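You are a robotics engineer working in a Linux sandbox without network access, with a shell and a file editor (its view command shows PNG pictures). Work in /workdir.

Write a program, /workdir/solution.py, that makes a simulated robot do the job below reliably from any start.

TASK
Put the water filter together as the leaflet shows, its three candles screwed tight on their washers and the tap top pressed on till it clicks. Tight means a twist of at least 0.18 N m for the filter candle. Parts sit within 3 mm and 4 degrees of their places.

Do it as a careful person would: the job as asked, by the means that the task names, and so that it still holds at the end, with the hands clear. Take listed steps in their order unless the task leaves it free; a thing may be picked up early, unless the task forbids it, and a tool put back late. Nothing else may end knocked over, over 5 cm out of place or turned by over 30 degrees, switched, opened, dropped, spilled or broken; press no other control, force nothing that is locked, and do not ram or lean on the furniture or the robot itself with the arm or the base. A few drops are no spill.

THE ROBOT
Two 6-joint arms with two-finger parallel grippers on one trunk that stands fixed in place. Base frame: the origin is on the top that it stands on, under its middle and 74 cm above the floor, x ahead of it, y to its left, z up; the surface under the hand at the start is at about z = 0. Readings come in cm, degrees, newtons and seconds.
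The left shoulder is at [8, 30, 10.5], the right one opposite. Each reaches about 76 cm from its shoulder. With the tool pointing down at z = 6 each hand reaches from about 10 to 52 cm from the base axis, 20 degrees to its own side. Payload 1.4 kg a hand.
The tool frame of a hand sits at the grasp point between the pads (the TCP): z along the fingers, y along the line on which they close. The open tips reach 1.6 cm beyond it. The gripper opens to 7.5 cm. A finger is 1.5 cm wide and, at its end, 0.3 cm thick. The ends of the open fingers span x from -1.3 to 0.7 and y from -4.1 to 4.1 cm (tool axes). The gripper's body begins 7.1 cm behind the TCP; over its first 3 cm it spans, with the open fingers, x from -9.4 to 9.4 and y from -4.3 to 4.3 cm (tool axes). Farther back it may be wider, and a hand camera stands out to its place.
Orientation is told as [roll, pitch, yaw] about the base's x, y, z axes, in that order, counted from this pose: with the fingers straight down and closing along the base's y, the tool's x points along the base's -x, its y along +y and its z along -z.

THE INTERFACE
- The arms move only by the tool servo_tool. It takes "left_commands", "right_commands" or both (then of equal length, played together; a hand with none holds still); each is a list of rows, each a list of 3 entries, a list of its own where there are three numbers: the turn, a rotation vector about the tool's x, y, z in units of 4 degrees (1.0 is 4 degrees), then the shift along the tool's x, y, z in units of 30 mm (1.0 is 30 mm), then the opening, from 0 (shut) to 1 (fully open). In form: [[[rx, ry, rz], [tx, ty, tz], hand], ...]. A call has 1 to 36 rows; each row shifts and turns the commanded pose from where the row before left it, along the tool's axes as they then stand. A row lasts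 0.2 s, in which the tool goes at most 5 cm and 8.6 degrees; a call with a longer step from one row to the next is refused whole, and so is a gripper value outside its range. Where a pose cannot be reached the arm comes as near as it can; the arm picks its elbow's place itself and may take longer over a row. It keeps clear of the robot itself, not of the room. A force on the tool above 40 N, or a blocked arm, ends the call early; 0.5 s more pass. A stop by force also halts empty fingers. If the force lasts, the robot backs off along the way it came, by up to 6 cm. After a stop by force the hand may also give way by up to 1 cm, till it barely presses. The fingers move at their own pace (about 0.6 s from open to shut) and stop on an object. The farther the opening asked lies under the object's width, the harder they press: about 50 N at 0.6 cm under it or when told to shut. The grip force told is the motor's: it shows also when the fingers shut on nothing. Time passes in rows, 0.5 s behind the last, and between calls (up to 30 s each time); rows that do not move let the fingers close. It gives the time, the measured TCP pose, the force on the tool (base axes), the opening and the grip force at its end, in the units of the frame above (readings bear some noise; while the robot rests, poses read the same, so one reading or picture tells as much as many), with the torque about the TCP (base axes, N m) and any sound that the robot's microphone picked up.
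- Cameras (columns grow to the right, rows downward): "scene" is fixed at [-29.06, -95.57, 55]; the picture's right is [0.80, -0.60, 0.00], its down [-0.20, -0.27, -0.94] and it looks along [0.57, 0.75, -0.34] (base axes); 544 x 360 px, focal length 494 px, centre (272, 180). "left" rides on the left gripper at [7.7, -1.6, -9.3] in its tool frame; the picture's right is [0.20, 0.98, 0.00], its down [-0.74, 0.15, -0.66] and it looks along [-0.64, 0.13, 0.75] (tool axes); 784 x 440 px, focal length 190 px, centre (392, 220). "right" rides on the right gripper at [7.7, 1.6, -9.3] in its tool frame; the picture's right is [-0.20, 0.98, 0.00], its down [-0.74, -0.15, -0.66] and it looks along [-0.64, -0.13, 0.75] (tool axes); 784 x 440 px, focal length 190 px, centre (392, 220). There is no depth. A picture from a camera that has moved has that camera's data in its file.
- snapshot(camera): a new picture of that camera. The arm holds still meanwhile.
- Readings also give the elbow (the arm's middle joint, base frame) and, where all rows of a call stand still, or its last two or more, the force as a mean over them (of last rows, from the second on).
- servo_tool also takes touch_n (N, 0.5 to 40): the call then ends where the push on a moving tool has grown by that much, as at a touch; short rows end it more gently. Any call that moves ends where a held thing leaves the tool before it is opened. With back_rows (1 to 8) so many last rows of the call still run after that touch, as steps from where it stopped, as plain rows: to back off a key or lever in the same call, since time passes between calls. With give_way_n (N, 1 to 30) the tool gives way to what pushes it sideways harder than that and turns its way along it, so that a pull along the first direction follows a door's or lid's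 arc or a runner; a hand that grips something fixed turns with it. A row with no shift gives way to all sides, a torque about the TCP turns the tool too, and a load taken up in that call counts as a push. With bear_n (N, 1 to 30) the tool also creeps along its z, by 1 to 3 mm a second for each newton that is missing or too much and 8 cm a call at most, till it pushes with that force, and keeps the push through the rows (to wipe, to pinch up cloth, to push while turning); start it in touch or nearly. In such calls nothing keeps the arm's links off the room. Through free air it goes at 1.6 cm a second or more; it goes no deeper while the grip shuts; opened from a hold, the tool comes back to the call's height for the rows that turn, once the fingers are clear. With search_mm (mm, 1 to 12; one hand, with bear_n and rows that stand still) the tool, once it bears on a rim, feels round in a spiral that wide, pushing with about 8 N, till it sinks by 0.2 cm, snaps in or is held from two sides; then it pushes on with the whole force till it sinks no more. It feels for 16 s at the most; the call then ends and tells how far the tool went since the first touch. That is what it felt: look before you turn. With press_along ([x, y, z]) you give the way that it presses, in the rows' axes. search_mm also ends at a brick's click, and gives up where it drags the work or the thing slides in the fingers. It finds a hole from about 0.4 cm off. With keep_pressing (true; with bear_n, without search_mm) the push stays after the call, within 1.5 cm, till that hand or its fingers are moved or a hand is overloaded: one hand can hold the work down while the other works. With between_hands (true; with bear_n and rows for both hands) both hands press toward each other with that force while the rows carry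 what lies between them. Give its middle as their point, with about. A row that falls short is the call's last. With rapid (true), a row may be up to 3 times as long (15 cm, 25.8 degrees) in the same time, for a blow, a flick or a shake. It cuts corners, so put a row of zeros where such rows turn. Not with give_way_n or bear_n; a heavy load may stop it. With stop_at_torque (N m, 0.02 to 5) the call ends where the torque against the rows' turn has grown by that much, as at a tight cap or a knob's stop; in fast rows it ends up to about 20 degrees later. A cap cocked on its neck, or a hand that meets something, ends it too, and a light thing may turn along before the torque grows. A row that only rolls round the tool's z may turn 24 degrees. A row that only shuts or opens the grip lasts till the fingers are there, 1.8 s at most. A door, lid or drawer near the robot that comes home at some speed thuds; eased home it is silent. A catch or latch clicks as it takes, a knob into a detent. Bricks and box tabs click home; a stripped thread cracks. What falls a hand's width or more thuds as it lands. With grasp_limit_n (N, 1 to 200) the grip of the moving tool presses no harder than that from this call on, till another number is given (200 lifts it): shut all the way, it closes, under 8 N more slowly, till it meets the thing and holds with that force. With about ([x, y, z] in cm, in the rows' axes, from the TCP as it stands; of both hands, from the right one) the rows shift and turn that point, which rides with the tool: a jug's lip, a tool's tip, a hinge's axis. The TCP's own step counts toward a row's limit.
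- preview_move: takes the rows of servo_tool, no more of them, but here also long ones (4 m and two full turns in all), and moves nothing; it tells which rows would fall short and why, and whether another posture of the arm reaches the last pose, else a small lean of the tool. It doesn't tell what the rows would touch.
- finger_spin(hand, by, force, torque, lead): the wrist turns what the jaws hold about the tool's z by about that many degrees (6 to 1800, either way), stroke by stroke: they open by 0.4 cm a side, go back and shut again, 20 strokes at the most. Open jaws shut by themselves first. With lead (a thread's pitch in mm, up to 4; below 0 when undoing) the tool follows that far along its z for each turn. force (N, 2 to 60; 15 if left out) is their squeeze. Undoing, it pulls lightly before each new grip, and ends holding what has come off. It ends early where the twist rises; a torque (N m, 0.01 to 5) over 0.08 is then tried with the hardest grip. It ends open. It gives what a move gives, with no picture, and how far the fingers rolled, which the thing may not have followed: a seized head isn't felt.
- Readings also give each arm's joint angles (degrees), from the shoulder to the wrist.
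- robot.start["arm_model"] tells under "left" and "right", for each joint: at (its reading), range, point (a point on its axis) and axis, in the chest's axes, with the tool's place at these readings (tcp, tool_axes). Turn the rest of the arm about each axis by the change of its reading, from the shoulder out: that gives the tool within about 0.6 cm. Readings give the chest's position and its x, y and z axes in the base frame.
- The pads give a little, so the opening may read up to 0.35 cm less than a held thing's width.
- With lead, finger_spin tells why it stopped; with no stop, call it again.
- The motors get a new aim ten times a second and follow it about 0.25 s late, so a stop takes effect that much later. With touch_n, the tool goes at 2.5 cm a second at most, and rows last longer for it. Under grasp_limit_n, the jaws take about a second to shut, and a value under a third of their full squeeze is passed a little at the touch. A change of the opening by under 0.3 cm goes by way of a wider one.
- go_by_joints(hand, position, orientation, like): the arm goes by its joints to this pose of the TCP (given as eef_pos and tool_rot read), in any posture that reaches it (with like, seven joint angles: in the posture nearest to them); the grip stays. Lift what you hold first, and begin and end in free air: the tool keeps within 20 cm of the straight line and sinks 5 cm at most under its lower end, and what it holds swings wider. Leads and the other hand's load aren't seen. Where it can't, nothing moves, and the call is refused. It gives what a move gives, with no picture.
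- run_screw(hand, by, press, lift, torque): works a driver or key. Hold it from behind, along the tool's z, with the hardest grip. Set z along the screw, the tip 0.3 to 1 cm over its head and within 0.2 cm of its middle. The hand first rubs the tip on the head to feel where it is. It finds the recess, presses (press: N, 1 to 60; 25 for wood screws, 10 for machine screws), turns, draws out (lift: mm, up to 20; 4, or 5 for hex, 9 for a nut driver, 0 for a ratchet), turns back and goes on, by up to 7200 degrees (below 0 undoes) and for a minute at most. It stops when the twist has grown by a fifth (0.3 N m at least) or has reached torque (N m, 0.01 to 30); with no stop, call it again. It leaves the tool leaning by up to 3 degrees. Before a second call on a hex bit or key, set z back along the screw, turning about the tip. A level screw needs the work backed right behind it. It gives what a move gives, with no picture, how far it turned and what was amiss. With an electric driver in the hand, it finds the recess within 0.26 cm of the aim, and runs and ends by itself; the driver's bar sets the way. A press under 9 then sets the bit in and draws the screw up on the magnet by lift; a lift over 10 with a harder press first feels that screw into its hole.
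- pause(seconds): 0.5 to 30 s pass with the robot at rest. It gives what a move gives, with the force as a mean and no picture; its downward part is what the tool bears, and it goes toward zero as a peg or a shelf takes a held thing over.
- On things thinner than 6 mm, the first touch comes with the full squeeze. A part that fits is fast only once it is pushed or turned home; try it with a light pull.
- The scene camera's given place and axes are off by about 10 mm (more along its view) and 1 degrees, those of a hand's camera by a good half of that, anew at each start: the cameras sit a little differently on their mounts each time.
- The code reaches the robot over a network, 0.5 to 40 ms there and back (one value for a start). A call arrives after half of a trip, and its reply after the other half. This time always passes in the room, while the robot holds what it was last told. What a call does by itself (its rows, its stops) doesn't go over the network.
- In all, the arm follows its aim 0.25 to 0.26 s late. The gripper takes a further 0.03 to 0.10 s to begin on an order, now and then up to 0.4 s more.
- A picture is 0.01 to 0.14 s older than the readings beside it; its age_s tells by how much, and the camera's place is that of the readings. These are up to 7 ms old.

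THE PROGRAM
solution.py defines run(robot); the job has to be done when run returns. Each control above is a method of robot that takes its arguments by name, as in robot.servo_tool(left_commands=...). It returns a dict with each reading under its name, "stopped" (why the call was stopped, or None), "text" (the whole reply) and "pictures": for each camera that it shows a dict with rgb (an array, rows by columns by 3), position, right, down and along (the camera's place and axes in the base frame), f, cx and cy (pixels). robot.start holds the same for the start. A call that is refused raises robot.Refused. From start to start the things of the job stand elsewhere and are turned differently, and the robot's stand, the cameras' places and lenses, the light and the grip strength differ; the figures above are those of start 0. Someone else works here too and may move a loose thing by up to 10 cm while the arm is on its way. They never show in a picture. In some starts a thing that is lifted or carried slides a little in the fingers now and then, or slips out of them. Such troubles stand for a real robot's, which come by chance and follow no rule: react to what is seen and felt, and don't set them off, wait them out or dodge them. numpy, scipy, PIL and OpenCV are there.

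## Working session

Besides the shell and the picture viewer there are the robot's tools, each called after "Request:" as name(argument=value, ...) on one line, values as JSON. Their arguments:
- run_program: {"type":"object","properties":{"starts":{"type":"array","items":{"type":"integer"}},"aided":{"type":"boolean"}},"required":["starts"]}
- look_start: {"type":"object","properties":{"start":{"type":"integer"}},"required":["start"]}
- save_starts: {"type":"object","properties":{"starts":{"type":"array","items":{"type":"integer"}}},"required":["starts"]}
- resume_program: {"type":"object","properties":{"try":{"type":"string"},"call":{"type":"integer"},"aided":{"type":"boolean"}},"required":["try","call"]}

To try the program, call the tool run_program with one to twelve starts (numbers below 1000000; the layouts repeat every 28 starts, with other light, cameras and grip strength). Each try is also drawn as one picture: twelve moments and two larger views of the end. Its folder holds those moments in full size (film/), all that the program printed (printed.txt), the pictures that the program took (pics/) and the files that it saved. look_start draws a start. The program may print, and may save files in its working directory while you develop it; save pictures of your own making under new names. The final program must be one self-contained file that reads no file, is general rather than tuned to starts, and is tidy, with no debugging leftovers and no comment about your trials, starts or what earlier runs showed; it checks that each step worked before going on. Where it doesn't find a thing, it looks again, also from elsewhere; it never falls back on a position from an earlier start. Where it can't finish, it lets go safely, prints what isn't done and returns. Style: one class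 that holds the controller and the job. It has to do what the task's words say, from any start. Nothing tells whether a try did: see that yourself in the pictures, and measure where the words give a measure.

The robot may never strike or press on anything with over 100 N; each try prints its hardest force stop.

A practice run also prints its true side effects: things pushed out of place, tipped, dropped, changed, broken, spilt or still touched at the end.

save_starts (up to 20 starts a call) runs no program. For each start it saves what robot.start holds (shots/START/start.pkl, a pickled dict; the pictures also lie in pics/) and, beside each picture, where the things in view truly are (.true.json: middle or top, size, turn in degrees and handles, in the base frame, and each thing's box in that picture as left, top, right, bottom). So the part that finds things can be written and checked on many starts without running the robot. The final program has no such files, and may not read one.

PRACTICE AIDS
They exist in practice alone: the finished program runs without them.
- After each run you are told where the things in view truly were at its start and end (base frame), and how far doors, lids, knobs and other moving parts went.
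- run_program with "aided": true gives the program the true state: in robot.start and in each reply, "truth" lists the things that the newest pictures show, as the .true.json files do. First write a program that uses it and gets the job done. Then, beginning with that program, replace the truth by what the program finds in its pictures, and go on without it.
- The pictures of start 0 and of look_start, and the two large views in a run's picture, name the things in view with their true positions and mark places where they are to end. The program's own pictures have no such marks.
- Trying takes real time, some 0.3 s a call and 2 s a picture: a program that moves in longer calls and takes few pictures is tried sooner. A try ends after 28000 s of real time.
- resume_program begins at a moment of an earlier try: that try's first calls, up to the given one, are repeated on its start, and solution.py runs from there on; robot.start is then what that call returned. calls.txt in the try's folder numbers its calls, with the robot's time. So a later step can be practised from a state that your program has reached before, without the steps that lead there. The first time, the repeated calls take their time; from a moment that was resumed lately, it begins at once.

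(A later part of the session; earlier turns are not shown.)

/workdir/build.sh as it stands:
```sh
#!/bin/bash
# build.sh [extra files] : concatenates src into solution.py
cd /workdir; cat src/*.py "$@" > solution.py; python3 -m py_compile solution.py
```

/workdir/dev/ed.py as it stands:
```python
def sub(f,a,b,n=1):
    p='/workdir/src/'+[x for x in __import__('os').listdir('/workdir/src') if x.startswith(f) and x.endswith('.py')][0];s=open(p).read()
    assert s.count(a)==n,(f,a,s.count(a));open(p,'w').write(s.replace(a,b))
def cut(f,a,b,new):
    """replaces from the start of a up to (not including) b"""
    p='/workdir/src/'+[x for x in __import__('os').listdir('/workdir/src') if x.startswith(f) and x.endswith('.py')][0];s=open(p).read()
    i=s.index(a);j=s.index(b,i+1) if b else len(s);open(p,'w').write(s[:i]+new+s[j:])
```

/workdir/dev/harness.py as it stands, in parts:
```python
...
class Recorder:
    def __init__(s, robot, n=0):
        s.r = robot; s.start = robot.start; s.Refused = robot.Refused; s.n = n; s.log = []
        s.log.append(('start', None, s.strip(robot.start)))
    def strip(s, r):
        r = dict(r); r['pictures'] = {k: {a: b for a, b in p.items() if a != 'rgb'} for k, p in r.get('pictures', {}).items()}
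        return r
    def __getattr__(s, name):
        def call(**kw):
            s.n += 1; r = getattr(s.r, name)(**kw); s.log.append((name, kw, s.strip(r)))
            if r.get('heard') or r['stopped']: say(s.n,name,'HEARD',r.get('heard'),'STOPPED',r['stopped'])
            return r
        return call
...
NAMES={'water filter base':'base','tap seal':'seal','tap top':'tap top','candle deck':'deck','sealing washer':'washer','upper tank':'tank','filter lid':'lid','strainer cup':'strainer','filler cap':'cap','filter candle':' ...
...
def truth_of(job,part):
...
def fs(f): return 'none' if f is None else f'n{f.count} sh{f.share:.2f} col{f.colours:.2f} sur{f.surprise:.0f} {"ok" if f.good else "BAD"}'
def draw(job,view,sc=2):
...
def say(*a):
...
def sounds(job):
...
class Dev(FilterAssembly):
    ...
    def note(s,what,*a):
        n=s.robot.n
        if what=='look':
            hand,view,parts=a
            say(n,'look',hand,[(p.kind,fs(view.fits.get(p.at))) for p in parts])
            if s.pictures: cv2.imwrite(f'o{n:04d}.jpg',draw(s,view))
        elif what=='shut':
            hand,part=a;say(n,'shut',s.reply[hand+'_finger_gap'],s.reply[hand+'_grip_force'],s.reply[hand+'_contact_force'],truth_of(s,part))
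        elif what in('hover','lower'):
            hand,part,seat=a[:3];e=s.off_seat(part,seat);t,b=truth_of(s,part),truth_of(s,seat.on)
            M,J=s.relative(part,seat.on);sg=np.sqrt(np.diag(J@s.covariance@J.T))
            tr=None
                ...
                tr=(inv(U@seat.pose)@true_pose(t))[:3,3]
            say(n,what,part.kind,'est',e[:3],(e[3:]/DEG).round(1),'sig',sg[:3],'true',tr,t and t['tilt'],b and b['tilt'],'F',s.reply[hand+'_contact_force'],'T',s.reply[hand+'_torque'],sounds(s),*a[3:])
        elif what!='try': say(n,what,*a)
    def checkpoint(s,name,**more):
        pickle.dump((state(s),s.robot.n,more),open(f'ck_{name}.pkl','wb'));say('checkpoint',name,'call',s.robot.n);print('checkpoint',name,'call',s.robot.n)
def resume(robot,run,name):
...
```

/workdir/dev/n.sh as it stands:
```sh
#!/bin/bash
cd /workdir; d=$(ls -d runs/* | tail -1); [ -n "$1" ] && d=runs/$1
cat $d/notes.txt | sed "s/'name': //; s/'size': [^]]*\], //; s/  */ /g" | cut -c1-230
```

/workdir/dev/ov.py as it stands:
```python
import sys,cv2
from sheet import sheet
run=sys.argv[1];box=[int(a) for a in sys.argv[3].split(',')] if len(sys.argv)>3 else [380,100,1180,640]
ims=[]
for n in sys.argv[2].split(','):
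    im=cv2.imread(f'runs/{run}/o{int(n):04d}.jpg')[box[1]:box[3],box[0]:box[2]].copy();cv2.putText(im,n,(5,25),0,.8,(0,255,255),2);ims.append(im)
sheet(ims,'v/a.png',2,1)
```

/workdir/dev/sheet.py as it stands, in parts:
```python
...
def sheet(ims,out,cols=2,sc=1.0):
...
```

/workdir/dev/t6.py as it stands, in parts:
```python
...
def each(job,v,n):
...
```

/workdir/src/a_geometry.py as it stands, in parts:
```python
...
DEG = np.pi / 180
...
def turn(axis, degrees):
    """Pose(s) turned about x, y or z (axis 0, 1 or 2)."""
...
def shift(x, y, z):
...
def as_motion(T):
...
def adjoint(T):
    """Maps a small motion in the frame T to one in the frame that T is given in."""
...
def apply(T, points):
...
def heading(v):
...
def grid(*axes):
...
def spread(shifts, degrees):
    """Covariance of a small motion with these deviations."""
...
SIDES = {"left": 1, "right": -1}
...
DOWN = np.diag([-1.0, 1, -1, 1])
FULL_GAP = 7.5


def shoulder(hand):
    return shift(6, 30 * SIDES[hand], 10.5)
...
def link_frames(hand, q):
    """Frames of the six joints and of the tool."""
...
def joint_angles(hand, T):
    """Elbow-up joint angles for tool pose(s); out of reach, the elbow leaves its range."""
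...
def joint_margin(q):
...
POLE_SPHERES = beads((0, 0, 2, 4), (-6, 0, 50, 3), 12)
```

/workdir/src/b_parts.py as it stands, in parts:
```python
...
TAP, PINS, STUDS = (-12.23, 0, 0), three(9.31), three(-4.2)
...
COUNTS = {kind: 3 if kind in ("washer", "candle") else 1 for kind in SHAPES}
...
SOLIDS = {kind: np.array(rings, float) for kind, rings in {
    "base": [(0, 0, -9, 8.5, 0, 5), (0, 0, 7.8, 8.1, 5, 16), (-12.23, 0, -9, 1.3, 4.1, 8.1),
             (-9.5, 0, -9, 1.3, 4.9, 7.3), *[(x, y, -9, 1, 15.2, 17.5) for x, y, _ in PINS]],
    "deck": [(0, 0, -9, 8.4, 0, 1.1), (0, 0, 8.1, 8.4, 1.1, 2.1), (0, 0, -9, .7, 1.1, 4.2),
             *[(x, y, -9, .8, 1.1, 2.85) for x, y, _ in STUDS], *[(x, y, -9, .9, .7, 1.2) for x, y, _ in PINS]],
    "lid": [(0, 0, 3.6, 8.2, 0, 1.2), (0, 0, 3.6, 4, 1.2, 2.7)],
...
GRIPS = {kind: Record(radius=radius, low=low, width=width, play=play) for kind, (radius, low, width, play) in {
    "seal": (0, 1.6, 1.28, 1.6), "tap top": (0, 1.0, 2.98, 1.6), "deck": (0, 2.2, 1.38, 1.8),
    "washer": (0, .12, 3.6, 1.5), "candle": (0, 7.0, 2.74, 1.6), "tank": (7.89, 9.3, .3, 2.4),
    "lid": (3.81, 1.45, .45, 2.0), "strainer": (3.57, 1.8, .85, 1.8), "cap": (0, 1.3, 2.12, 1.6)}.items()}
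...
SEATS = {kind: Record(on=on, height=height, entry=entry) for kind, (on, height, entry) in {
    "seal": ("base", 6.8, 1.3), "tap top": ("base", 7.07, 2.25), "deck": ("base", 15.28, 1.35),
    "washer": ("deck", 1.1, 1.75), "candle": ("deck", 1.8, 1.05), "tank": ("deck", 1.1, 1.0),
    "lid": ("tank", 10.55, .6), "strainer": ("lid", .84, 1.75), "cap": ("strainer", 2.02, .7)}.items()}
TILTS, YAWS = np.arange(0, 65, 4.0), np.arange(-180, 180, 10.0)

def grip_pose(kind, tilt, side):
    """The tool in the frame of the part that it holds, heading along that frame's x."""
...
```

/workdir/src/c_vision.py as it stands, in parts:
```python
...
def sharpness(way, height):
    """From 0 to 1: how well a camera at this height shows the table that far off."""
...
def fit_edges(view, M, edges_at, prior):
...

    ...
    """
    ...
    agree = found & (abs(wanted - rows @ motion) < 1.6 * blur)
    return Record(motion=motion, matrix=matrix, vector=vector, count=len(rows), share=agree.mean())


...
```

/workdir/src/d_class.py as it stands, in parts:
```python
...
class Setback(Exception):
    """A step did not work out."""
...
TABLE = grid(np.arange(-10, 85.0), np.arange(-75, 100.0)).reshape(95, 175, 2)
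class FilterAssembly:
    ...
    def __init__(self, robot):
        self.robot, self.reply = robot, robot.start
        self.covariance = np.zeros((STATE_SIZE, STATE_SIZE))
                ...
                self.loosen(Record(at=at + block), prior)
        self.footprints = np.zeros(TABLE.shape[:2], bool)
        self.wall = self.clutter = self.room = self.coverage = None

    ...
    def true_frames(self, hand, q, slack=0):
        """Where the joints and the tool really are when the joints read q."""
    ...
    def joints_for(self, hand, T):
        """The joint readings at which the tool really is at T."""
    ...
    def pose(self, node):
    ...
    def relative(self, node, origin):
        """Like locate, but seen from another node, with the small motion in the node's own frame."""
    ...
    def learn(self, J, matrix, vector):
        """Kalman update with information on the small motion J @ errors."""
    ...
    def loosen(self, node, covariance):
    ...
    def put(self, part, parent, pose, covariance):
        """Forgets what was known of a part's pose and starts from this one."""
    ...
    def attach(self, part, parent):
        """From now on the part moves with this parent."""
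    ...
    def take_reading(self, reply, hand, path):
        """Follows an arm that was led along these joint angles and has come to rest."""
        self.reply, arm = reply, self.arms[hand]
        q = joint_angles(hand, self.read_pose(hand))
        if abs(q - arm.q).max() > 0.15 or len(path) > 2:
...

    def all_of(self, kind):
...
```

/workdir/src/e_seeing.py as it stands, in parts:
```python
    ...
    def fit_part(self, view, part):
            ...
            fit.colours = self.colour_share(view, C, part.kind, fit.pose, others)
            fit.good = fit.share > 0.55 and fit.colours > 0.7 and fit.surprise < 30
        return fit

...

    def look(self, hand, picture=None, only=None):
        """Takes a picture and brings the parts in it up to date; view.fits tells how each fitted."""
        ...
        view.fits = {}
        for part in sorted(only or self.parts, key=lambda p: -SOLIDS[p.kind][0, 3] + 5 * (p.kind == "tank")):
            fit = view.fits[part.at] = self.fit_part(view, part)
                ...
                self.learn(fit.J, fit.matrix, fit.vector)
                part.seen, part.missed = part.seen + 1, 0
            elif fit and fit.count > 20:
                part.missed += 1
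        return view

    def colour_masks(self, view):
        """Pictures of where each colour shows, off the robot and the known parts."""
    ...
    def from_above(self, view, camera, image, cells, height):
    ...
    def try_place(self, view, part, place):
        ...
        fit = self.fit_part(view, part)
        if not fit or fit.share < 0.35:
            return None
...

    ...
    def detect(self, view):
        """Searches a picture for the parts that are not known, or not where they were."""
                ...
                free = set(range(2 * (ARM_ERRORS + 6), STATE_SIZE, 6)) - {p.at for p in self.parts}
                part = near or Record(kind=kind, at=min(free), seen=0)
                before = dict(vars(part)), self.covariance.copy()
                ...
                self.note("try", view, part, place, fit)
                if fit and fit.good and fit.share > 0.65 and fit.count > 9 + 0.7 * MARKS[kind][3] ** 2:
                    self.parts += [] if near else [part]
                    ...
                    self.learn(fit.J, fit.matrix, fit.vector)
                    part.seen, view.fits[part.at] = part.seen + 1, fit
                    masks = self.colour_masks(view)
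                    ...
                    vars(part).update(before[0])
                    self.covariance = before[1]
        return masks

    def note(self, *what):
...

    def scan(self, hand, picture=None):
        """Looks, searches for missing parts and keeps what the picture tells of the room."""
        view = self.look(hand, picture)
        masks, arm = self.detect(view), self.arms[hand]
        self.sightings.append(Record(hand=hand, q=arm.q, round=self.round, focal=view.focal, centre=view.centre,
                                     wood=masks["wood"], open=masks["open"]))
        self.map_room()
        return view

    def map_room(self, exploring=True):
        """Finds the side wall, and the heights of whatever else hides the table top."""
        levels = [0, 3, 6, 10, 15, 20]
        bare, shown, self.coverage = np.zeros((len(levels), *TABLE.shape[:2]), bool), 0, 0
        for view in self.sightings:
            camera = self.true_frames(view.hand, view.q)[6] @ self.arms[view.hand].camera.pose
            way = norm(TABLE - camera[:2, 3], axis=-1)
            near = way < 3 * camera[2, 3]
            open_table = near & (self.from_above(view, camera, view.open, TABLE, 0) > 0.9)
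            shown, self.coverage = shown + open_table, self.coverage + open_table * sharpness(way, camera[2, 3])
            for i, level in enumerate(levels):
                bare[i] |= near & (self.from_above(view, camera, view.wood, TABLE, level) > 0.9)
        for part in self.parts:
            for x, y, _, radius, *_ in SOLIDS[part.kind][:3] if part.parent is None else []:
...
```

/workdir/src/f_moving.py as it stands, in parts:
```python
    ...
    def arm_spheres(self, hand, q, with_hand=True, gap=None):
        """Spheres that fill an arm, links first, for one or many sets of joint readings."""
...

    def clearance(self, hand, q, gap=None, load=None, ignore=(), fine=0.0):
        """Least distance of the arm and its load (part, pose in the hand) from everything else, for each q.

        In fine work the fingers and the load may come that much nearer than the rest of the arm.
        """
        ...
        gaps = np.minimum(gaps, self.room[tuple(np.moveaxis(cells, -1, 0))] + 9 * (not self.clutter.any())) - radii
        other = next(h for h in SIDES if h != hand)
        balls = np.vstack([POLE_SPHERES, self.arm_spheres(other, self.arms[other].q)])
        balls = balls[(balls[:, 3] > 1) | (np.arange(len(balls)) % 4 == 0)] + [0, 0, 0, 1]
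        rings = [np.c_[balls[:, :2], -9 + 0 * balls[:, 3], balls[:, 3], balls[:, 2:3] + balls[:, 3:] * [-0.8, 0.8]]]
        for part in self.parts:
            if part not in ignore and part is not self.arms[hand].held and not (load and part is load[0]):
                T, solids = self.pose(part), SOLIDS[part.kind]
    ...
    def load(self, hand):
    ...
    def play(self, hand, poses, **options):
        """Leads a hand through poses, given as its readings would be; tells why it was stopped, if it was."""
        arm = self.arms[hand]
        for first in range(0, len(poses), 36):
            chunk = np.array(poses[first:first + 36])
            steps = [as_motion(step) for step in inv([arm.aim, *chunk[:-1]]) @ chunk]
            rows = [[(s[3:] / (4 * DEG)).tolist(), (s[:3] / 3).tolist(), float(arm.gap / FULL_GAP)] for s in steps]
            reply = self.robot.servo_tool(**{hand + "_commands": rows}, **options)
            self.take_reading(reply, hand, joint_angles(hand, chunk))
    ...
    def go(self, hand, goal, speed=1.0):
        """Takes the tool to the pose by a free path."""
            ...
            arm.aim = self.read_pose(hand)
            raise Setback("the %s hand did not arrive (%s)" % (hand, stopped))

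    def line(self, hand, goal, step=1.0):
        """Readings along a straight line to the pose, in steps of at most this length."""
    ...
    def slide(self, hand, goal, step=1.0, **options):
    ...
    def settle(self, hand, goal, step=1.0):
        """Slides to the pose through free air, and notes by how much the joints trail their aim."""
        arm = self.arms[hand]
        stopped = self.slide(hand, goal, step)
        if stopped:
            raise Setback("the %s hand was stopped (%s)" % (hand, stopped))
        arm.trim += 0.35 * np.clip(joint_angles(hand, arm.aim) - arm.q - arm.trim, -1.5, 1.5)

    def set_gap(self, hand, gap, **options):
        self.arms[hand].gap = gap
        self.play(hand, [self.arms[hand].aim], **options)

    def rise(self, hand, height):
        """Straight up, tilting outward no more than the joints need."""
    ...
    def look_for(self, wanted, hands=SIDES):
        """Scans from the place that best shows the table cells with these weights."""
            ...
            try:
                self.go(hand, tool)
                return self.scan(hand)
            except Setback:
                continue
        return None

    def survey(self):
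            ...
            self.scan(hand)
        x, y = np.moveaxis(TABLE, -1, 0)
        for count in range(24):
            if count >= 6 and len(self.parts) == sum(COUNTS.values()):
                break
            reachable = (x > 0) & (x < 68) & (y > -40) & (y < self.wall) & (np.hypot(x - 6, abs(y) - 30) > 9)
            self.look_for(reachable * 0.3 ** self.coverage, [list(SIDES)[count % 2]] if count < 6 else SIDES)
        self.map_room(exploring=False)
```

```bash
cd /workdir
cd dev && python3 - <<'E'
from ed import *
sub('b_','"tap top": ("base", 7.07, 2.25)','"tap top": ("base", 7.1, 2.25)')
sub('b_','"candle": ("deck", 1.8, 1.05)','"candle": ("deck", 2.5, .35)')
sub('b_','"deck": ("base", 15.28, 1.35)','"deck": ("base", 15.3, 1.35)')
sub('b_','TILTS, YAWS =','''THREAD_END, PITCH = 1.9, 0.2
STEPS = ["seal", "tap top", "deck", *["washer"] * 3, *["candle"] * 3, "tank", "lid", "strainer", "cap"]
TILTS, YAWS =''')
sub('a_','FULL_GAP = 7.5\n','''FULL_GAP = 7.5
PARKED = {hand: np.array([20.0 * side, -55, 100, 70, 0, 0]) for hand, side in SIDES.items()}
OTHER = {"left": "right", "right": "left"}
''')
sub('c_',"share=agree.mean())","share=agree.mean() / (0.5 + 0.5 * found.mean()))")
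sub('e_',"fit.good = fit.share > 0.55 and fit.colours > 0.7","fit.good = fit.share > 0.6 and fit.colours > 0.6")
sub('e_',"if fit and fit.good and fit.share > 0.65 and","if fit and fit.good and min(fit.share, fit.colours) > 0.7 and")
sub('e_',"if not fit or fit.share < 0.35:","if not fit or fit.share < 0.4:")
sub('e_',"part = near or Record(kind=kind, at=min(free), seen=0)","part = near or Record(kind=kind, at=min(free), seat=None)")
sub('e_',"part.seen, view.fits[part.at] = part.seen + 1, fit","view.fits[part.at] = fit")
sub('e_','''                part.seen, part.missed = part.seen + 1, 0
            elif fit and fit.count > 20:
                part.missed += 1
        return view
''','''                part.missed = 0
            elif fit and fit.count > 12 and (fit.colours < 0.5 or fit.share < 0.45):
                part.missed += 1
        if len(self.parts) < sum(COUNTS.values()) or any(part.missed and not part.parent for part in self.parts):
            self.detect(view)
        self.note("look", hand, view)
        return view
''')
sub('e_','''    def look(self, hand, picture=None, only=None):''','''    def look(self, hand, picture=None):''')
sub('e_','sorted(only or self.parts,','sorted(self.parts,')
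sub('e_','''                    self.covariance = before[1]
        return masks
''','''                    self.covariance = before[1]
''')
cut('e_','    def scan(self','        for part in self.parts:\n            for x, y, _, radius, *_ in','''    def scan(self, hand, picture=None):
        """Looks, and keeps what the picture tells of the room."""
        view, arm = self.look(hand, picture), self.arms[hand]
        masks, camera = self.colour_masks(view), self.pose(arm.camera)
        self.sightings.append(Record(hand=hand, q=arm.q, round=self.round, focal=view.focal, centre=view.centre,
                                     wood=masks["wood"], open=masks["open"]))
        shown = self.from_above(view, camera, masks["open"], TABLE, 0) > 0.9
        self.coverage += shown * sharpness(norm(TABLE - camera[:2, 3], axis=-1), camera[2, 3])
        if not self.round:
            self.map_room()

    def map_room(self, exploring=True):
        """Finds the side wall, and the heights of whatever else hides the table top."""
        levels = [0, 3, 6, 10, 15, 20]
        bare, shown = np.zeros((len(levels), *TABLE.shape[:2]), bool), 0
        for view in self.sightings:
            camera = self.true_frames(view.hand, view.q)[6] @ self.arms[view.hand].camera.pose
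            near = norm(TABLE - camera[:2, 3], axis=-1) < 3 * camera[2, 3]
            shown = shown + (near & (self.from_above(view, camera, view.open, TABLE, 0) > 0.9))
            for i, level in enumerate(levels):
                bare[i] |= near & (self.from_above(view, camera, view.wood, TABLE, level) > 0.9)
''')
sub('d_','''        self.footprints = np.zeros(TABLE.shape[:2], bool)
        self.wall = self.clutter = self.room = self.coverage = None''','''        self.footprints, self.coverage = np.zeros(TABLE.shape[:2], bool), np.zeros(TABLE.shape[:2])
        self.wall = self.clutter = self.room = None''')
sub('f_','''ignore=(), fine=0.0):''','''ignore=(), fine=0.0):''')
sub('f_','''        In fine work the fingers and the load may come that much nearer than the rest of the arm.''','''        In fine work the other arm is parked, and the fingers may come that much nearer than the rest.''')
sub('f_','''        other = next(h for h in SIDES if h != hand)
        balls = np.vstack([POLE_SPHERES, self.arm_spheres(other, self.arms[other].q)])''','''        other = OTHER[hand]
        balls = np.vstack([POLE_SPHERES, self.arm_spheres(other, PARKED[other] if fine else self.arms[other].q)])''')
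sub('f_','''            raise Setback("the %s hand did not arrive (%s)" % (hand, stopped))
''','''            raise Setback("the %s hand did not arrive (%s)" % (hand, stopped))
        self.note_trailing(hand, 0.6)
''')
sub('f_','''        arm = self.arms[hand]
        stopped = self.slide(hand, goal, step)
        if stopped:
            raise Setback("the %s hand was stopped (%s)" % (hand, stopped))
        arm.trim += 0.35 * np.clip(joint_angles(hand, arm.aim) - arm.q - arm.trim, -1.5, 1.5)
''','''        stopped = self.slide(hand, goal, step)
        if stopped:
            raise Setback("the %s hand was stopped (%s)" % (hand, stopped))
        self.note_trailing(hand, 0.35)

    def note_trailing(self, hand, weight):
        """The soft joints rest a little off their aim; later moves allow for that."""
        arm = self.arms[hand]
        arm.trim += weight * np.clip(joint_angles(hand, arm.aim) - arm.q - arm.trim, -1.5, 1.5)
''')
sub('f_','''"""Slides to the pose through free air, and notes by how much the joints trail their aim."""''','''"""Slides to the pose through free air."""''')
sub('f_','''                self.go(hand, tool)
                return self.scan(hand)
            except Setback:
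                continue
        return None
''','''                self.go(hand, tool)
            except Setback:
                continue
            self.scan(hand)
            return
''')
cut('f_','        x, y = np.moveaxis(TABLE, -1, 0)\n        for count in range(24)',None,'''        for count in range(24):
            if count >= 6 and len(self.parts) == sum(COUNTS.values()):
                break
            self.look_for(self.unseen(), [list(SIDES)[count % 2]] if count < 6 else SIDES)
        self.map_room(exploring=False)

    def unseen(self):
        """How little each cell of the table within reach has been seen in this round of looking."""
        x, y = np.moveaxis(TABLE, -1, 0)
        return (x > 0) * (x < 68) * (y > -40) * (y < self.wall) * (np.hypot(x - 6, abs(y) - 30) > 9) * 0.3 ** self.coverage

    def search(self, part):
        """Looks from new places, first round where the part was, until it is seen again."""
        self.round, self.coverage = self.round + 1, np.zeros(TABLE.shape[:2])
        near = norm(TABLE - self.pose(part)[:2, 3], axis=-1) < 12 + SOLIDS[part.kind][0, 3]
        for _ in range(12):
            if not part.missed:
                return
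            self.look_for(self.unseen() * (near + 0.03))
        raise Setback("the %s is nowhere to be seen" % part.kind)

    def park(self, hand):
        """Folds an arm away, which leaves the table to the other."""
        if abs(self.arms[hand].q - PARKED[hand]).max() > 4:
            self.go(hand, self.true_frames(hand, PARKED[hand])[6])
''')
E
cat > ../src/g_planning.py <<'E'

    # ------------------------------------------------------------ choosing grips

    def ease(self, hand, part, T, rises):
        """For each side, tilt and yaw: how freely the hand can hold the part at these heights over T."""
        grip = GRIPS[part.kind]
        sides, tilts, yaws = grid([1, -1], TILTS, YAWS).T
        tools = shift(*T[:3, 3]) @ turn(2, yaws) @ grip_pose(part.kind, tilts, sides)
        ease = np.where((sides > 0) | (grip.radius > 0), 2.0, -1)
        for up in rises:
            i = np.flatnonzero(ease > 0)
            q = self.joints_for(hand, shift(0, 0, up) @ tools[i])
            i, q = i[joint_margin(q) > 1], q[joint_margin(q) > 1]
            before, ease = ease[i], np.full(len(ease), -1.0)
            if len(i):
                ease[i] = np.minimum(before, self.clearance(hand, q, grip.width + grip.play, ignore=[part], fine=1.4))
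        away = (yaws - heading(T[:2, 3] - shoulder(hand)[:2, 3]) + 180) % 360 - 180
        comfort = 1 - (abs(away) / 150) ** 1.5 - abs(tilts - 14) / 100
        return np.where(ease > 0, ease * (0.6 + 0.4 * comfort), -1).reshape(2, len(TILTS), len(YAWS))

    def seat_rises(self, part):
        """Heights over its seat at which a part must be held."""
        return [0.3, 10 if part.kind == "tank" else SEATS[part.kind].entry + 1.8]

    def best_grip(self, hand, part, picks, places, turned=None):
        """The easiest way to take a part and to set it down, given the ease of each."""
        both = np.minimum(picks[..., None], places[:, :, None]) + 0.2 * (picks[..., None] + places[:, :, None])
        if turned is not None:
            both[:, :, abs((YAWS - YAWS[:, None] - turned + 60) % 120 - 60) > 5] = -9
        side, tilt, pick, place = np.unravel_index(both.argmax(), both.shape)
        return Record(hand=hand, ease=both.max() / 1.4, grip=grip_pose(part.kind, TILTS[tilt], 1 - 2 * side),
                      tilt=TILTS[tilt], pick_yaw=YAWS[pick], place_yaw=YAWS[place])

    def direct_plan(self, part, seat):
        T, U = self.pose(part), self.seat_pose(seat)
        turned = heading(U[:2, 0]) - heading(T[:2, 0]) if part.kind == "deck" else None
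        plans = [self.best_grip(hand, part, self.ease(hand, part, T, [0, 5]),
                                self.ease(hand, part, U, self.seat_rises(part)), turned) for hand in SIDES]
        return max(plans, key=lambda plan: plan.ease + 0.3 * (plan.hand == "left" and plan.ease > 0.6))

    def free_spots(self, part):
        """Places on the table with room round them for the part, the roomiest first."""
        room = distance_transform_edt((self.clutter == 0) & (TABLE[..., 1] < self.wall) & (TABLE[..., 0] > 14))
        for other in self.parts:
            for x, y, _, radius, *_ in SOLIDS[other.kind] if other is not part and not other.parent else []:
                room = np.minimum(room, norm(TABLE - apply(other.pose, (x, y, 0))[:2], axis=-1) - radius)
        room = room[::3, ::3] - SOLIDS[part.kind][0, 3]
        spots, room = TABLE[::3, ::3][room > 2.5], room[room > 2.5]
        way = norm(spots - self.pose(part)[:2, 3], axis=1) + 2 * abs(norm(spots - [6, 30], axis=1) - 40)
        return spots[np.argsort(way / 10 - np.minimum(room, 6))]

    def relay_plan(self, part, seat):
        """A way to set the part down on the table, at a spot from which a hand can take it to its seat."""
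        picks = {hand: self.ease(hand, part, self.pose(part), [0, 5]) for hand in SIDES}
        places = {hand: self.ease(hand, part, self.seat_pose(seat), self.seat_rises(part)) for hand in SIDES}
        best = Record(ease=-9)
        for spot in self.free_spots(part)[:60]:
            there = {hand: self.ease(hand, part, shift(*spot, 0), [0, 5]) for hand in SIDES}
            plan = max((self.best_grip(h, part, picks[h], there[h]) for h in SIDES), key=lambda plan: plan.ease)
            plan.ease = min(plan.ease, max(self.best_grip(h, part, there[h], places[h]).ease for h in SIDES))
            if plan.ease > best.ease:
                best, plan.seat = plan, Record(on=None, pose=shift(*spot, 0))
            if best.ease > 1.2:
                break
        return best
E
cat > ../src/h_handling.py <<'E'

    # ------------------------------------------------------------ taking and placing

    def confirm(self, hand, *parts):
        """Looks, and insists that these parts are where they are thought to be."""
        parts = [part for part in parts if part]
        before = [self.pose(part) for part in parts]
        self.look(hand)
        for part, T in zip(parts, before):
            if part.missed or norm((self.pose(part) - T)[:3, 3]) > 2:
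                raise Setback("the %s is not where it was" % part.kind)

    def come_near(self, hand, goal, *parts):
        """Goes to the goal (a function of the estimate), with a look at the parts on the way."""
        stops = [shift(0, 0, up) @ goal() @ shift(0, 0, -back) for up, back in ((6, 5), (3, 7), (0, 9), (9, 0), (0, 5))]
        free = self.clearance(hand, self.joints_for(hand, np.array(stops)), load=self.load(hand)) > 1.5
        if free.any() and norm((self.pose(hand) - goal())[:3, 3]) > 12:
            self.go(hand, stops[free.argmax()])
            self.confirm(hand, *parts)
        self.go(hand, goal())
        self.confirm(hand, *parts)

    def pick(self, plan, part):
        hand, arm, grip = plan.hand, self.arms[plan.hand], GRIPS[part.kind]

        def tool(up):
            return shift(*self.pose(part)[:3, 3] + [0, 0, up]) @ turn(2, plan.pick_yaw) @ plan.grip
        self.park(OTHER[hand])
        arm.gap = grip.width + grip.play
        self.come_near(hand, lambda: tool(SOLIDS[part.kind][:, 5].max() - grip.low + 2), part)
        self.settle(hand, tool(0.2))
        self.confirm(hand, part)
        for _ in range(3):
            if norm((self.pose(hand) - tool(0))[:3, 3]) > 0.13:
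                self.settle(hand, tool(0))
        self.set_gap(hand, 0)
        self.note("shut", hand, part)
        if abs(self.reply[hand + "_finger_gap"] - grip.width + 0.1) > 0.45:
            raise Setback("the fingers missed the %s" % part.kind)
        self.attach(part, hand)
        arm.held, plan.offset = part, heading(self.pose(part)[:2, 0]) - plan.pick_yaw
        self.centre_in_fingers(part, plan)
        self.settle(hand, shift(0, 0, 4) @ self.pose(hand))
        self.confirm(hand, part)

    def centre_in_fingers(self, part, plan):
        """Closing fingers draw a part to their middle and shake it a little."""
        pinch = inv(part.pose) @ shift(0.15, 0, 1.15)
        self.loosen(part, adjoint(pinch) @ spread([0.05, 0.3, 0.05], [2, 1.2, 2]) @ adjoint(pinch).T)
        point = apply(turn(2, -plan.offset) @ plan.grip, (0.15, 0, 1.15))
        across = part.pose[1, :3]
        row, off = np.r_[across, np.cross(point, across)], apply(part.pose, point)[1]
        self.learn(self.relative(part, part.parent)[1], np.outer(row, row) / 0.05 ** 2, -row * off / 0.05 ** 2)

    def seat_pose(self, seat, up=0.0):
        return self.pose(seat.on) @ shift(0, 0, up) @ seat.pose

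    def off_seat(self, part, seat):
        """The small motion that leads from the seat to the part."""
        return as_motion(inv(self.seat_pose(seat)) @ self.pose(part))

    def hover(self, plan, part, seat):
        """Brings the held part over its seat."""
        yaw = plan.place_yaw + plan.offset - heading(self.pose(seat.on)[:2, 0])
        fitted = part.kind == "deck" and seat.on
        seat.pose = shift(*seat.pose[:3, 3]) @ turn(2, 120 * round(yaw / 120) if fitted else yaw)
        top = self.seat_rises(part)[-1] + 0.4 if seat.on else 3
        self.come_near(plan.hand, lambda: self.seat_pose(seat, top) @ inv(part.pose), part, seat.on)

    def line_up(self, hand, part, seat, up):
        """Holds the part that high over its seat, and in line with it."""
        self.settle(hand, self.seat_pose(seat, up) @ inv(part.pose))
        self.confirm(hand, part, seat.on)
        for _ in range(3):
            self.note("hover", hand, part, seat)
            if norm(self.off_seat(part, seat)[:2]) < 0.11:
                break
            self.settle(hand, self.seat_pose(seat, up) @ inv(part.pose))

    def lower(self, hand, part, seat, up, wiggle=0.0):
        """Aims the part at that height over its seat, circling if asked; gives the height that it reaches."""
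        poses = self.line(hand, self.seat_pose(seat, up) @ inv(part.pose), 0.3)
        if wiggle:
            share = np.linspace(0, 1, 21)
            radius, angle = wiggle * np.minimum(1, np.minimum(2 * share, 8 - 8 * share)), 5 * np.pi * share
            poses += list(shift(radius * np.cos(angle), radius * np.sin(angle), 0) @ poses[-1])
        stopped = self.play(hand, poses)
        self.note("lower", hand, part, seat, up, wiggle)
        if stopped:
            raise Setback("the %s hand was stopped (%s)" % (hand, stopped))
        return self.off_seat(part, seat)[2]

    def insert(self, hand, part, seat):
        """Leads the part down into its seat; where it stays on the rim, it is eased in or lifted and led in anew."""
        entry = SEATS[part.kind].entry
        for _ in range(4):
            self.line_up(hand, part, seat, entry + 0.55)
            for up in np.linspace(entry, -0.35, 2 + int(entry + 0.2))[1:]:
                if not any(self.lower(hand, part, seat, up, wiggle) < max(up + 0.35, 0.2) for wiggle in (0, 0.3, 0.5)):
                    break
            else:
                return
        raise Setback("the %s does not go in" % part.kind)

    def press_till_click(self, hand, part, seat):
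        for up in (-0.7, -1.1, -1.6, -2.2):
            if "snap" in self.heard:
                return
            self.lower(hand, part, seat, up)
        if "snap" not in self.heard:
            raise Setback("the %s does not click" % part.kind)

    def release(self, hand, part, seat):
        """Lets go and draws back."""
        arm, grip = self.arms[hand], GRIPS[part.kind]
        self.slide(hand, self.pose(hand))
        self.set_gap(hand, grip.width + grip.play)
        arm.held = None
        self.put(part, seat.on, seat.pose, spread(0.25, [3, 3, 1]) if seat.on else spread([0.3, 0.3, 0.02], [0.1, 0.1, 2]))
        if seat.on:
            self.loosen_stack(0.05)
        self.settle(hand, self.pose(hand) @ shift(0, 0, -3.5))

    def loosen_stack(self, by):
        """Allows for the filter having been nudged along the table."""
        self.loosen(self.all_of("base")[0], spread([by, by, 0], [0, 0, 6 * by]))

    def check_seated(self, hand, part, seat):
        self.confirm(hand, part, seat.on)
        off = self.off_seat(part, seat)
        self.note("seated", hand, part, seat)
        if norm(off[:2]) > 0.35 or off[2] > 0.2 or norm(off[3:5]) > 1.2 * DEG + 0.1 / SOLIDS[part.kind][0, 3]:
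            raise Setback("the %s does not sit right" % part.kind)
        matrix = inv(spread([0.06, 0.06, 0.02], [0.2, 0.2, 90]))
        self.learn(self.relative(part, seat.on)[1], matrix, -matrix @ off)

    def set_down(self, plan, part):
        self.hover(plan, part, plan.seat)
        self.lower(plan.hand, part, plan.seat, -0.3)
        self.release(plan.hand, part, plan.seat)
        self.confirm(plan.hand, part)
E
cat > ../src/i_screwing.py <<'E'

    # ------------------------------------------------------------ screwing

    def best_stroke(self, hand, candle):
        """The grip and the two yaws between which the hand can turn a candle farthest."""
        ease, strokes = self.ease(hand, candle, self.pose(candle), [0])[0], []
        for count in range(3, 14):
            spans = np.array([np.roll(ease, -k, 1) for k in range(count)])
            worth = np.minimum(spans.min(0) - 1.1, 0) * 100 + 10 * count + 10 * spans.mean(0)
            tilt, first = np.unravel_index(worth.argmax(), worth.shape)
            strokes.append(Record(worth=worth.max(), hand=hand, grip=grip_pose("candle", TILTS[tilt], 1),
                                  end=YAWS[first], start=YAWS[first] + 10 * (count - 1)))
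        return max(strokes, key=lambda stroke: stroke.worth)

    def swing(self, stroke, candle, start, end, sink=0.0, **options):
        """Swings the hand round the candle's axis; gives the yaw reached and the twist against the hand."""
        hand, yaws = stroke.hand, np.linspace(start, end, int(abs(end - start) / 7.5) + 2)[1:]
        tools = shift(*self.pose(candle)[:3, 3] - [0, 0, sink]) @ turn(2, yaws) @ stroke.grip
        stopped = self.play(hand, link_frames(hand, self.joints_for(hand, tools) + self.arms[hand].trim)[6], **options)
        if stopped and "torque" not in stopped:
            raise Setback("the %s hand was stopped (%s)" % (hand, stopped))
        reached = end + (heading(self.pose(hand)[:2, 1]) - 90 - end + 180) % 360 - 180 if stopped else end
        self.note("swing", hand, candle, reached)
        return reached, np.inf if stopped else self.reply[hand + "_torque"][2]

    def tighten(self, stroke, candle, yaw):
        """Turns on in small steps, while the twist holds up; tells whether it has become tight."""
        twists = []
        while yaw - 3 > stroke.end - 8 and len(twists) < 8:
            yaw, twist = self.swing(stroke, candle, yaw, yaw - 3, 0.1)
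            twists.append(twist)
            if len(twists) >= 4 and np.mean(twists[-3:]) > 0.32 or len(twists) >= 3 and np.mean(twists[-3:]) < 0.08:
                break
        return yaw, len(twists) >= 4 and np.mean(twists[-4:]) > 0.22

    def screw_down(self, candle):
        """Turns a candle, stroke by stroke, until it is tight on its washer."""
        stroke = max((self.best_stroke(hand, candle) for hand in SIDES), key=lambda s: s.worth + 20 * (s.hand == "left"))
        hand, gap = stroke.hand, GRIPS["candle"].width + 1.3

        def tool():
            return shift(*self.pose(candle)[:3, 3]) @ turn(2, stroke.start) @ stroke.grip
        self.park(OTHER[hand])
        self.arms[hand].gap = gap
        self.come_near(hand, lambda: tool() @ shift(0, 0, -3), candle)
        turned, tight = 0, False
        while not tight:
            if turned > 2400:
                raise Setback("the candle does not get tight")
            self.settle(hand, tool())
            self.set_gap(hand, 0)
            yaw, left = stroke.start, candle.pose[2, 3] - THREAD_END
            while yaw > stroke.end and not tight:
                goal = max(yaw - 30, stroke.end) if left < 0.14 else stroke.end
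                yaw, twist = self.swing(stroke, candle, yaw, goal, 0.1, stop_at_torque=0.25)
                if twist > 0.16:
                    yaw, tight = self.tighten(stroke, candle, yaw)
            self.set_gap(hand, gap)
            turned += stroke.start - yaw
            candle.pose = shift(0, 0, -min(PITCH * (stroke.start - yaw) / 360, max(left, 0))) @ candle.pose
            self.loosen(candle, spread([0.01, 0.01, 0.04], 0.1))
            self.loosen_stack(0.4 if tight else 0.05)
            if tight:
                self.settle(hand, self.pose(hand) @ shift(0, 0, -3.5))
            else:
                self.swing(stroke, candle, yaw, stroke.start)
            self.confirm(hand, candle, candle.parent)
            self.note("stroke", turned, candle.pose[:3, 3])
        if candle.pose[2, 3] > THREAD_END + 0.2:
            raise Setback("the candle binds above its washer")
E
cat > ../src/j_job.py <<'E'

    # ------------------------------------------------------------ the steps of the leaflet

    def next_seat(self, kind):
        """The seat for a part of this kind; of the three studs, the farthest free one."""
        on, taken = self.all_of(SEATS[kind].on)[0], [part.seat.pose[:2, 3] for part in self.all_of(kind) if part.seat]
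        places = [TAP] if kind in ("seal", "tap top") else STUDS if COUNTS[kind] == 3 else [(0, 0, 0)]
        places = [at for at in places if all(norm(at[:2] - other) > 1 for other in taken)]
        at = max(places, key=lambda at: norm((apply(self.pose(on), at) - shoulder("left")[:3, 3])[:2]))
        return Record(on=on, pose=shift(*at[:2], SEATS[kind].height))

    def fit(self, kind):
        """Takes a part of this kind to its seat."""
        seat = self.next_seat(kind)
        for _ in range(2):
            plan, part = max(((self.direct_plan(part, seat), part) for part in self.all_of(kind) if not part.seat),
                             key=lambda option: option[0].ease)
            relay = self.relay_plan(part, seat) if plan.ease < 0.7 else plan
            if relay.ease < plan.ease + 0.2:
                break
            self.note("relay", kind, relay.hand, relay.ease, relay.tilt, relay.seat.pose[:2, 3])
            self.pick(relay, part)
            self.set_down(relay, part)
        self.note("plan", kind, plan.hand, plan.ease, plan.tilt, plan.pick_yaw, plan.place_yaw)
        if plan.ease < 0.15:
            raise Setback("no hand can take the %s to its place" % kind)
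        self.pick(plan, part)
        self.hover(plan, part, seat)
        self.heard = ""
        self.insert(plan.hand, part, seat)
        if kind == "tap top":
            self.press_till_click(plan.hand, part, seat)
        self.release(plan.hand, part, seat)
        self.check_seated(plan.hand, part, seat)
        part.seat = seat
        if kind == "candle":
            self.screw_down(part)
E
python3 - <<'E'
from ed import *
sub('d_','''        self.reply, arm = reply, self.arms[hand]
''','''        self.reply, self.heard, arm = reply, self.heard + (reply.get("heard") or ""), self.arms[hand]
''')
sub('d_','''self.robot, self.reply = robot, robot.start''','''self.robot, self.reply, self.heard = robot, robot.start, ""''')
s=open('harness.py').read()
a=s.index("        if what=='look':");b=s.index("        elif what=='shut':")
s=s[:a]+'''        if what=='look':
            hand,view=a
            say(n,'look',hand,'; '.join(p.kind+' '+fs(f) for p in s.parts for f in [view.fits.get(p.at)] if f and (not f.good or p.parent==hand or norm(s.pose(p)[:3,3]-s.pose(hand)[:3,3])<14)))
            if s.pictures: cv2.imwrite(f'o{n:04d}.jpg',draw(s,view))
        elif what=='swing':
            hand,part,yaw=a;t=truth_of(s,part);b=truth_of(s,part.parent)
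            say(n,'swing',round(yaw),s.reply[hand+'_torque'][2],s.reply[hand+'_contact_force'],t and (t['yaw'],t['foot_top_z'][0],t['tilt']),b and (b['yaw'],b['tilt']))
'''+s[b:]
s=s.replace("elif what in('hover','lower'):","elif what in('hover','lower','seated'):")
s=s.replace("e=s.off_seat(part,seat);t,b=truth_of(s,part),truth_of(s,seat.on)","e=s.off_seat(part,seat);t,b=truth_of(s,part),seat.on and truth_of(s,seat.on)")
s=s.replace("""s.reply[hand+'_contact_force'],truth_of(s,part))""","""s.reply[hand+'_contact_force'],[(t['centre'],t['tilt']) for t in [truth_of(s,part)] if t])""")
s=s.replace("'T',s.reply[hand+'_torque'],sounds(s),*a[3:])","*[round(x,2) for x in a[3:]])")
s=s.replace("""if r.get('heard') or r['stopped']: say(s.n,name,'HEARD',r.get('heard'),'STOPPED',r['stopped'])""","""if r.get('heard') or r['stopped']: say(s.n,name,'HEARD',r.get('heard'),'STOPPED',r['stopped'])
            s.watch(r)""")
s=s.replace("    def strip(s, r):","""    def watch(s, r):
        if 'left_eef_pos' in r: s.hands=(r['left_eef_pos'],r['right_eef_pos'])
        for t in r.get('truth',[]):
            if t['name'] in NAMES and COUNTS[NAMES[t['name']]]==1:
                old=s.last.get(t['name']);s.last[t['name']]=t
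                if old and old['foot_top_z'][0]<.1 and t['foot_top_z'][0]<.1 and norm(np.subtract(old['centre'],t['centre']))>1: say(s.n,'MOVED',t['name'],old['centre'],t['centre'],old['yaw'],t['yaw'],t['tilt'],s.hands)
    def strip(s, r):""").replace("s.n = n; s.log = []","s.n = n; s.log = []; s.last={}; s.hands=None")
s=s.replace("say('checkpoint',name,'call',s.robot.n);print('checkpoint',name,'call',s.robot.n)","say('checkpoint',name,'call',s.robot.n)")
open('harness.py','w').write(s)
E
cd ..; cat > dev/x6.py <<'E'
@guarded
def run(robot,box):
    job=Dev(Recorder(robot));box.append(job)
    job.survey()
    for n,kind in enumerate(STEPS):
        job.checkpoint(f'{n}')
        job.fit(kind)
    job.park('left');print('done')
E
./build.sh dev/harness.py dev/x6.py
```

```text
(no output)
```

Request:
run_program(starts=[0], aided=true)

```text
start 0: the program ran to its end; ended at 89 s after 65 calls; force stops 0; side effects: wf base is still touched; wf button is still touched; picture: runs/017_start0/film.png
truly, at the start (base frame, cm): water filter base middle [39.7, 5.0, 8.8], turned -90.0 degrees; tap seal middle [14.9, 20.3, 1.3], turned -97.0 degrees; candle deck middle [33.4, 37.1, 2.1], turned 26.0 degrees; sealing washer middle [31.2, -11.0, 0.4], turned 179.0 degrees; sealing washer middle [11.5, 5.6, 0.4], turned 3.0 degrees; sealing washer middle [15.1, -2.4, 0.4], turned -176.0 degrees; upper tank middle [58.7, 30.9, 5.6], turned -97.0 degrees; filter lid middle [30.5, -25.5, 1.4], turned -90.0 degrees; strainer cup middle [47.4, -11.7, 1.4], turned 20.0 degrees; filler cap middle [46.6, -24.1, 1.5], turned -148.0 degrees; filter candle middle [26.1, 19.4, 4.2], turned -81.0 degrees; filter candle middle [21.0, 8.3, 4.2], turned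 -37.0 degrees; filter candle middle [12.6, -11.6, 4.2], turned 104.0 degrees; idli mould middle [46.5, -42.3, 2.1], turned -110.0 degrees; idli mould middle [30.0, -43.3, 2.1], turned -55.0 degrees; water filter leaflet middle [66.9, -19.4, 13.3], turned -89.0 degrees
truly, at the end (base frame, cm): water filter base middle [39.7, 5.0, 8.8], turned -90.0 degrees; tap seal middle [29.7, 7.9, 1.3], turned -136.0 degrees; candle deck middle [33.4, 37.1, 2.1], turned 26.0 degrees; sealing washer middle [31.2, -11.0, 0.4], turned 179.0 degrees; sealing washer middle [11.5, 5.6, 0.4], turned 3.0 degrees; upper tank middle [58.7, 30.9, 5.6], turned -97.0 degrees; filter lid middle [30.5, -25.5, 1.4], turned -90.0 degrees; strainer cup middle [47.4, -11.7, 1.4], turned 20.0 degrees; filler cap middle [46.6, -24.1, 1.5], turned -148.0 degrees; tap top middle [29.7, 7.7, 8.7], turned -158.0 degrees; filter candle middle [26.1, 19.4, 4.2], turned -81.0 degrees; filter candle middle [21.0, 8.3, 4.2], turned -37.0 degrees; idli mould middle [30.0, -43.3, 2.1], turned -55.0 degrees; idli mould middle [27.9, -59.0, 2.1], turned -90.0 degrees; idli mould middle [46.5, -42.3, 2.1], turned -110.0 degrees
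Traceback (most recent call last):
  File "solution.py", line 1520, in run
    job.fit(kind)
    ~~~~~~~^^^^^^
  File "solution.py", line 1424, in fit
    self.press_till_click(plan.hand, part, seat)
    ~~~~~~~~~~~~~~~~~~~~~^^^^^^^^^^^^^^^^^^^^^^^
  File "solution.py", line 1292, in press_till_click
    raise Setback("the %s does not click" % part.kind)
<run_path>.Setback: the tap top does not click
```

```bash
cd /workdir; dev/n.sh | grep -v " look \| swing \| hover " | cut -c1-170
```

```text
checkpoint 0 call 16
16 plan seal right 1.762046675974867 40.0 80.0 40.0
26 shut 1.17 50.0 [-1.0, 0.2, 0.1] [([14.9, 20.4, 1.3], 0)]
36 lower seal est [-0.04 0.05 0.81] [-0.1 -0.1 0.2] sig [0.07 0.1 0.07] true [-0.92 2.79 0.9 ] 1 0 F [-1.0, 0.2, 0.2] 0.48 0
37 lower seal est [-0.04 0.08 -0.08] [-0.1 -0.1 0.2] sig [0.08 0.1 0.08] true [-0.92 2.79 0. ] 1 0 F [0.6, 0.9, 1.7] -0.35 0
41 seated seal est [ 0. -0. -0.] [-0. -0. 0.] sig [0.25 0.25 0.25] true [-0.92 2.79 -6.8 ] 0 0 F [0.8, -1.0, -0.5]
checkpoint 1 call 41
41 plan tap top left 1.8058653528946411 36.0 -70.0 -30.0
50 shut 2.92 49.9 [0.4, 0.5, 0.2] [([20.7, -4.2, 1.6], 0)]
59 lower tap top est [-0.09 0.05 1.38] [0.2 0.2 0.2] sig [0.07 0.08 0.05] true [2.39 1.49 1.5 ] 1 0 F [-0.4, -0.5, -0.4] 1.38 0
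60 lower tap top est [-0.01 0.1 0.41] [0. 0.2 0.1] sig [0.07 0.09 0.07] true [2.47 1.55 0.6 ] 1 0 F [-0.1, 0.1, 0.0] 0.52 0
61 lower tap top est [-0.05 -0.02 -0.15] [-0.4 0.1 0.1] sig [0.08 0.09 0.07] true [2.45 1.41 0. ] 1 0 F [-0.2, -0.4, 0.3] -0.35 0
62 lower tap top est [-0.01 -0.11 -0.19] [-0.7 -0.1 -0.1] sig [0.08 0.09 0.08] true [2.43 1.27 0. ] 1 0 F [-0.7, 1.5, 4.2] -0.7 0.0
63 lower tap top est [-0.03 -0.12 -0.2 ] [-0.8 -0.1 -0.1] sig [0.08 0.09 0.08] true [2.43 1.27 0. ] 1 0 F [-1.9, 1.4, 7.0] -1.1 0.0
64 lower tap top est [-0.02 -0.13 -0.28] [-1.2 -0.2 -0.3] sig [0.08 0.1 0.09] true [ 2.43 1.27 -0.1 ] 1 0 F [-3.7, 2.3, 9.3] -1.6 0.0
65 lower tap top est [ 0. -0.17 -0.29] [-1.9 -0.3 -0.4] sig [0.08 0.11 0.1 ] true [ 2.43 1.27 -0.1 ] 2 0 F [-5.5, 5.8, 13.5] -2.2 0.0
checkpoint end call 65
```

```bash
cd /workdir && dev/n.sh | grep " look " | cut -c1-170 | head -30; python3 dev/ov.py 017_start0 0,3,5,31 0,0,1568,880; python3 - <<'E'
import cv2
im=cv2.imread('v/a.png');cv2.imwrite('v/a.png',cv2.resize(im,None,fx=.6,fy=.6,interpolation=cv2.INTER_AREA))
E
ls runs/017_start0/*.jpg | head -20
```

```text
0 look left 
0 look right 
2 look left 
4 look right tank n40 sh0.60 col0.99 sur0 BAD
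6 look left base n151 sh0.58 col0.90 sur4 BAD; cap n20 sh0.26 col0.13 sur1 BAD
8 look right 
10 look left 
12 look right 
14 look left 
16 look right 
19 look right 
21 look right base n23 sh0.41 col1.00 sur0 BAD; candle n94 sh0.94 col0.92 sur1 ok; seal n28 sh1.00 col0.88 sur1 ok
23 look right deck n26 sh0.49 col0.81 sur2 BAD; candle n80 sh0.75 col0.93 sur0 ok; candle n44 sh0.78 col1.00 sur3 ok; seal n22 sh1.00 col0.76 sur2 ok
28 look right base n27 sh0.46 col1.00 sur1 BAD; candle n96 sh0.90 col0.92 sur1 ok; seal n15 sh0.93 col0.90 sur0 ok
30 look right seal n14 sh1.00 col0.86 sur0 ok
32 look right seal n14 sh1.00 col0.89 sur0 ok
34 look right seal n15 sh1.00 col0.92 sur0 ok
41 look right tank n43 sh0.55 col0.77 sur1 BAD; seal n11 sh0.17 col0.00 sur0 BAD
44 look left seal n12 sh0.00 col0.00 sur0 BAD
46 look left base n131 sh0.57 col0.92 sur1 BAD; candle n35 sh0.60 col0.82 sur1 BAD; candle n49 sh0.79 col0.97 sur1 ok; tap top n47 sh1.00 col0.94 sur0 ok; washer n37 sh1.
48 look left strainer n41 sh0.57 col0.61 sur1 BAD; candle n33 sh0.43 col0.80 sur0 BAD; candle n48 sh0.70 col0.91 sur1 ok; tap top n43 sh1.00 col0.87 sur0 ok; washer n64 s
52 look left base n122 sh0.54 col0.87 sur2 BAD; candle n38 sh0.57 col0.91 sur1 BAD; candle n49 sh0.80 col0.96 sur2 ok; tap top n21 sh1.00 col0.93 sur1 ok; washer n37 sh1.
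54 look left tap top n31 sh0.93 col0.93 sur0 ok; seal n12 sh0.00 col0.00 sur0 BAD
56 look left tap top n32 sh0.88 col0.95 sur1 ok; seal n16 sh0.00 col0.00 sur0 BAD
58 look left tap top n32 sh0.79 col0.93 sur1 ok
runs/017_start0/o0000.jpg
runs/017_start0/o0002.jpg
runs/017_start0/o0004.jpg
runs/017_start0/o0006.jpg
runs/017_start0/o0008.jpg
runs/017_start0/o0010.jpg
runs/017_start0/o0012.jpg
runs/017_start0/o0014.jpg
runs/017_start0/o0016.jpg
runs/017_start0/o0019.jpg
runs/017_start0/o0021.jpg
runs/017_start0/o0023.jpg
runs/017_start0/o0028.jpg
runs/017_start0/o0030.jpg
runs/017_start0/o0032.jpg
runs/017_start0/o0034.jpg
runs/017_start0/o0041.jpg
runs/017_start0/o0044.jpg
runs/017_start0/o0046.jpg
runs/017_start0/o0048.jpg[ WARN:0@0.018] global loadsave.cpp:275 findDecoder imread_('runs/017_start0/o0003.jpg'): can't open/read file: check file path/integrity
Traceback (most recent call last):
  File "/workdir/dev/ov.py", line 6, in <module>
    im=cv2.imread(f'runs/{run}/o{int(n):04d}.jpg')[box[1]:box[3],box[0]:box[2]].copy();cv2.putText(im,n,(5,25),0,.8,(0,255,255),2);ims.append(im)
       ~~~~~~~~~~~~~~~~~~~~~~~~~~~~~~~~~~~~~~~~~~~^^^^^^^^^^^^^^^^^^^^^^^^^^^^^
TypeError: 'NoneType' object is not subscriptable
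```

```bash
cd /workdir && cat > dev/ov.py <<'E'
import sys,cv2
from sheet import sheet
run=sys.argv[1];box=[int(a) for a in sys.argv[3].split(',')] if len(sys.argv)>3 and ',' in sys.argv[3] else [0,0,1568,880] if len(sys.argv)>3 else [380,100,1180,640]
ims=[]
for n in sys.argv[2].split(','):
    im=cv2.imread(f'runs/{run}/o{int(n):04d}.jpg')[box[1]:box[3],box[0]:box[2]].copy();cv2.putText(im,n,(5,25),0,.8,(0,255,255),2);ims.append(im)
sheet(ims,'v/a.png',2,min(1,850/(box[2]-box[0])))
E
python3 dev/ov.py 017_start0 2,6,16,34 all
```

```text
(no output)
```

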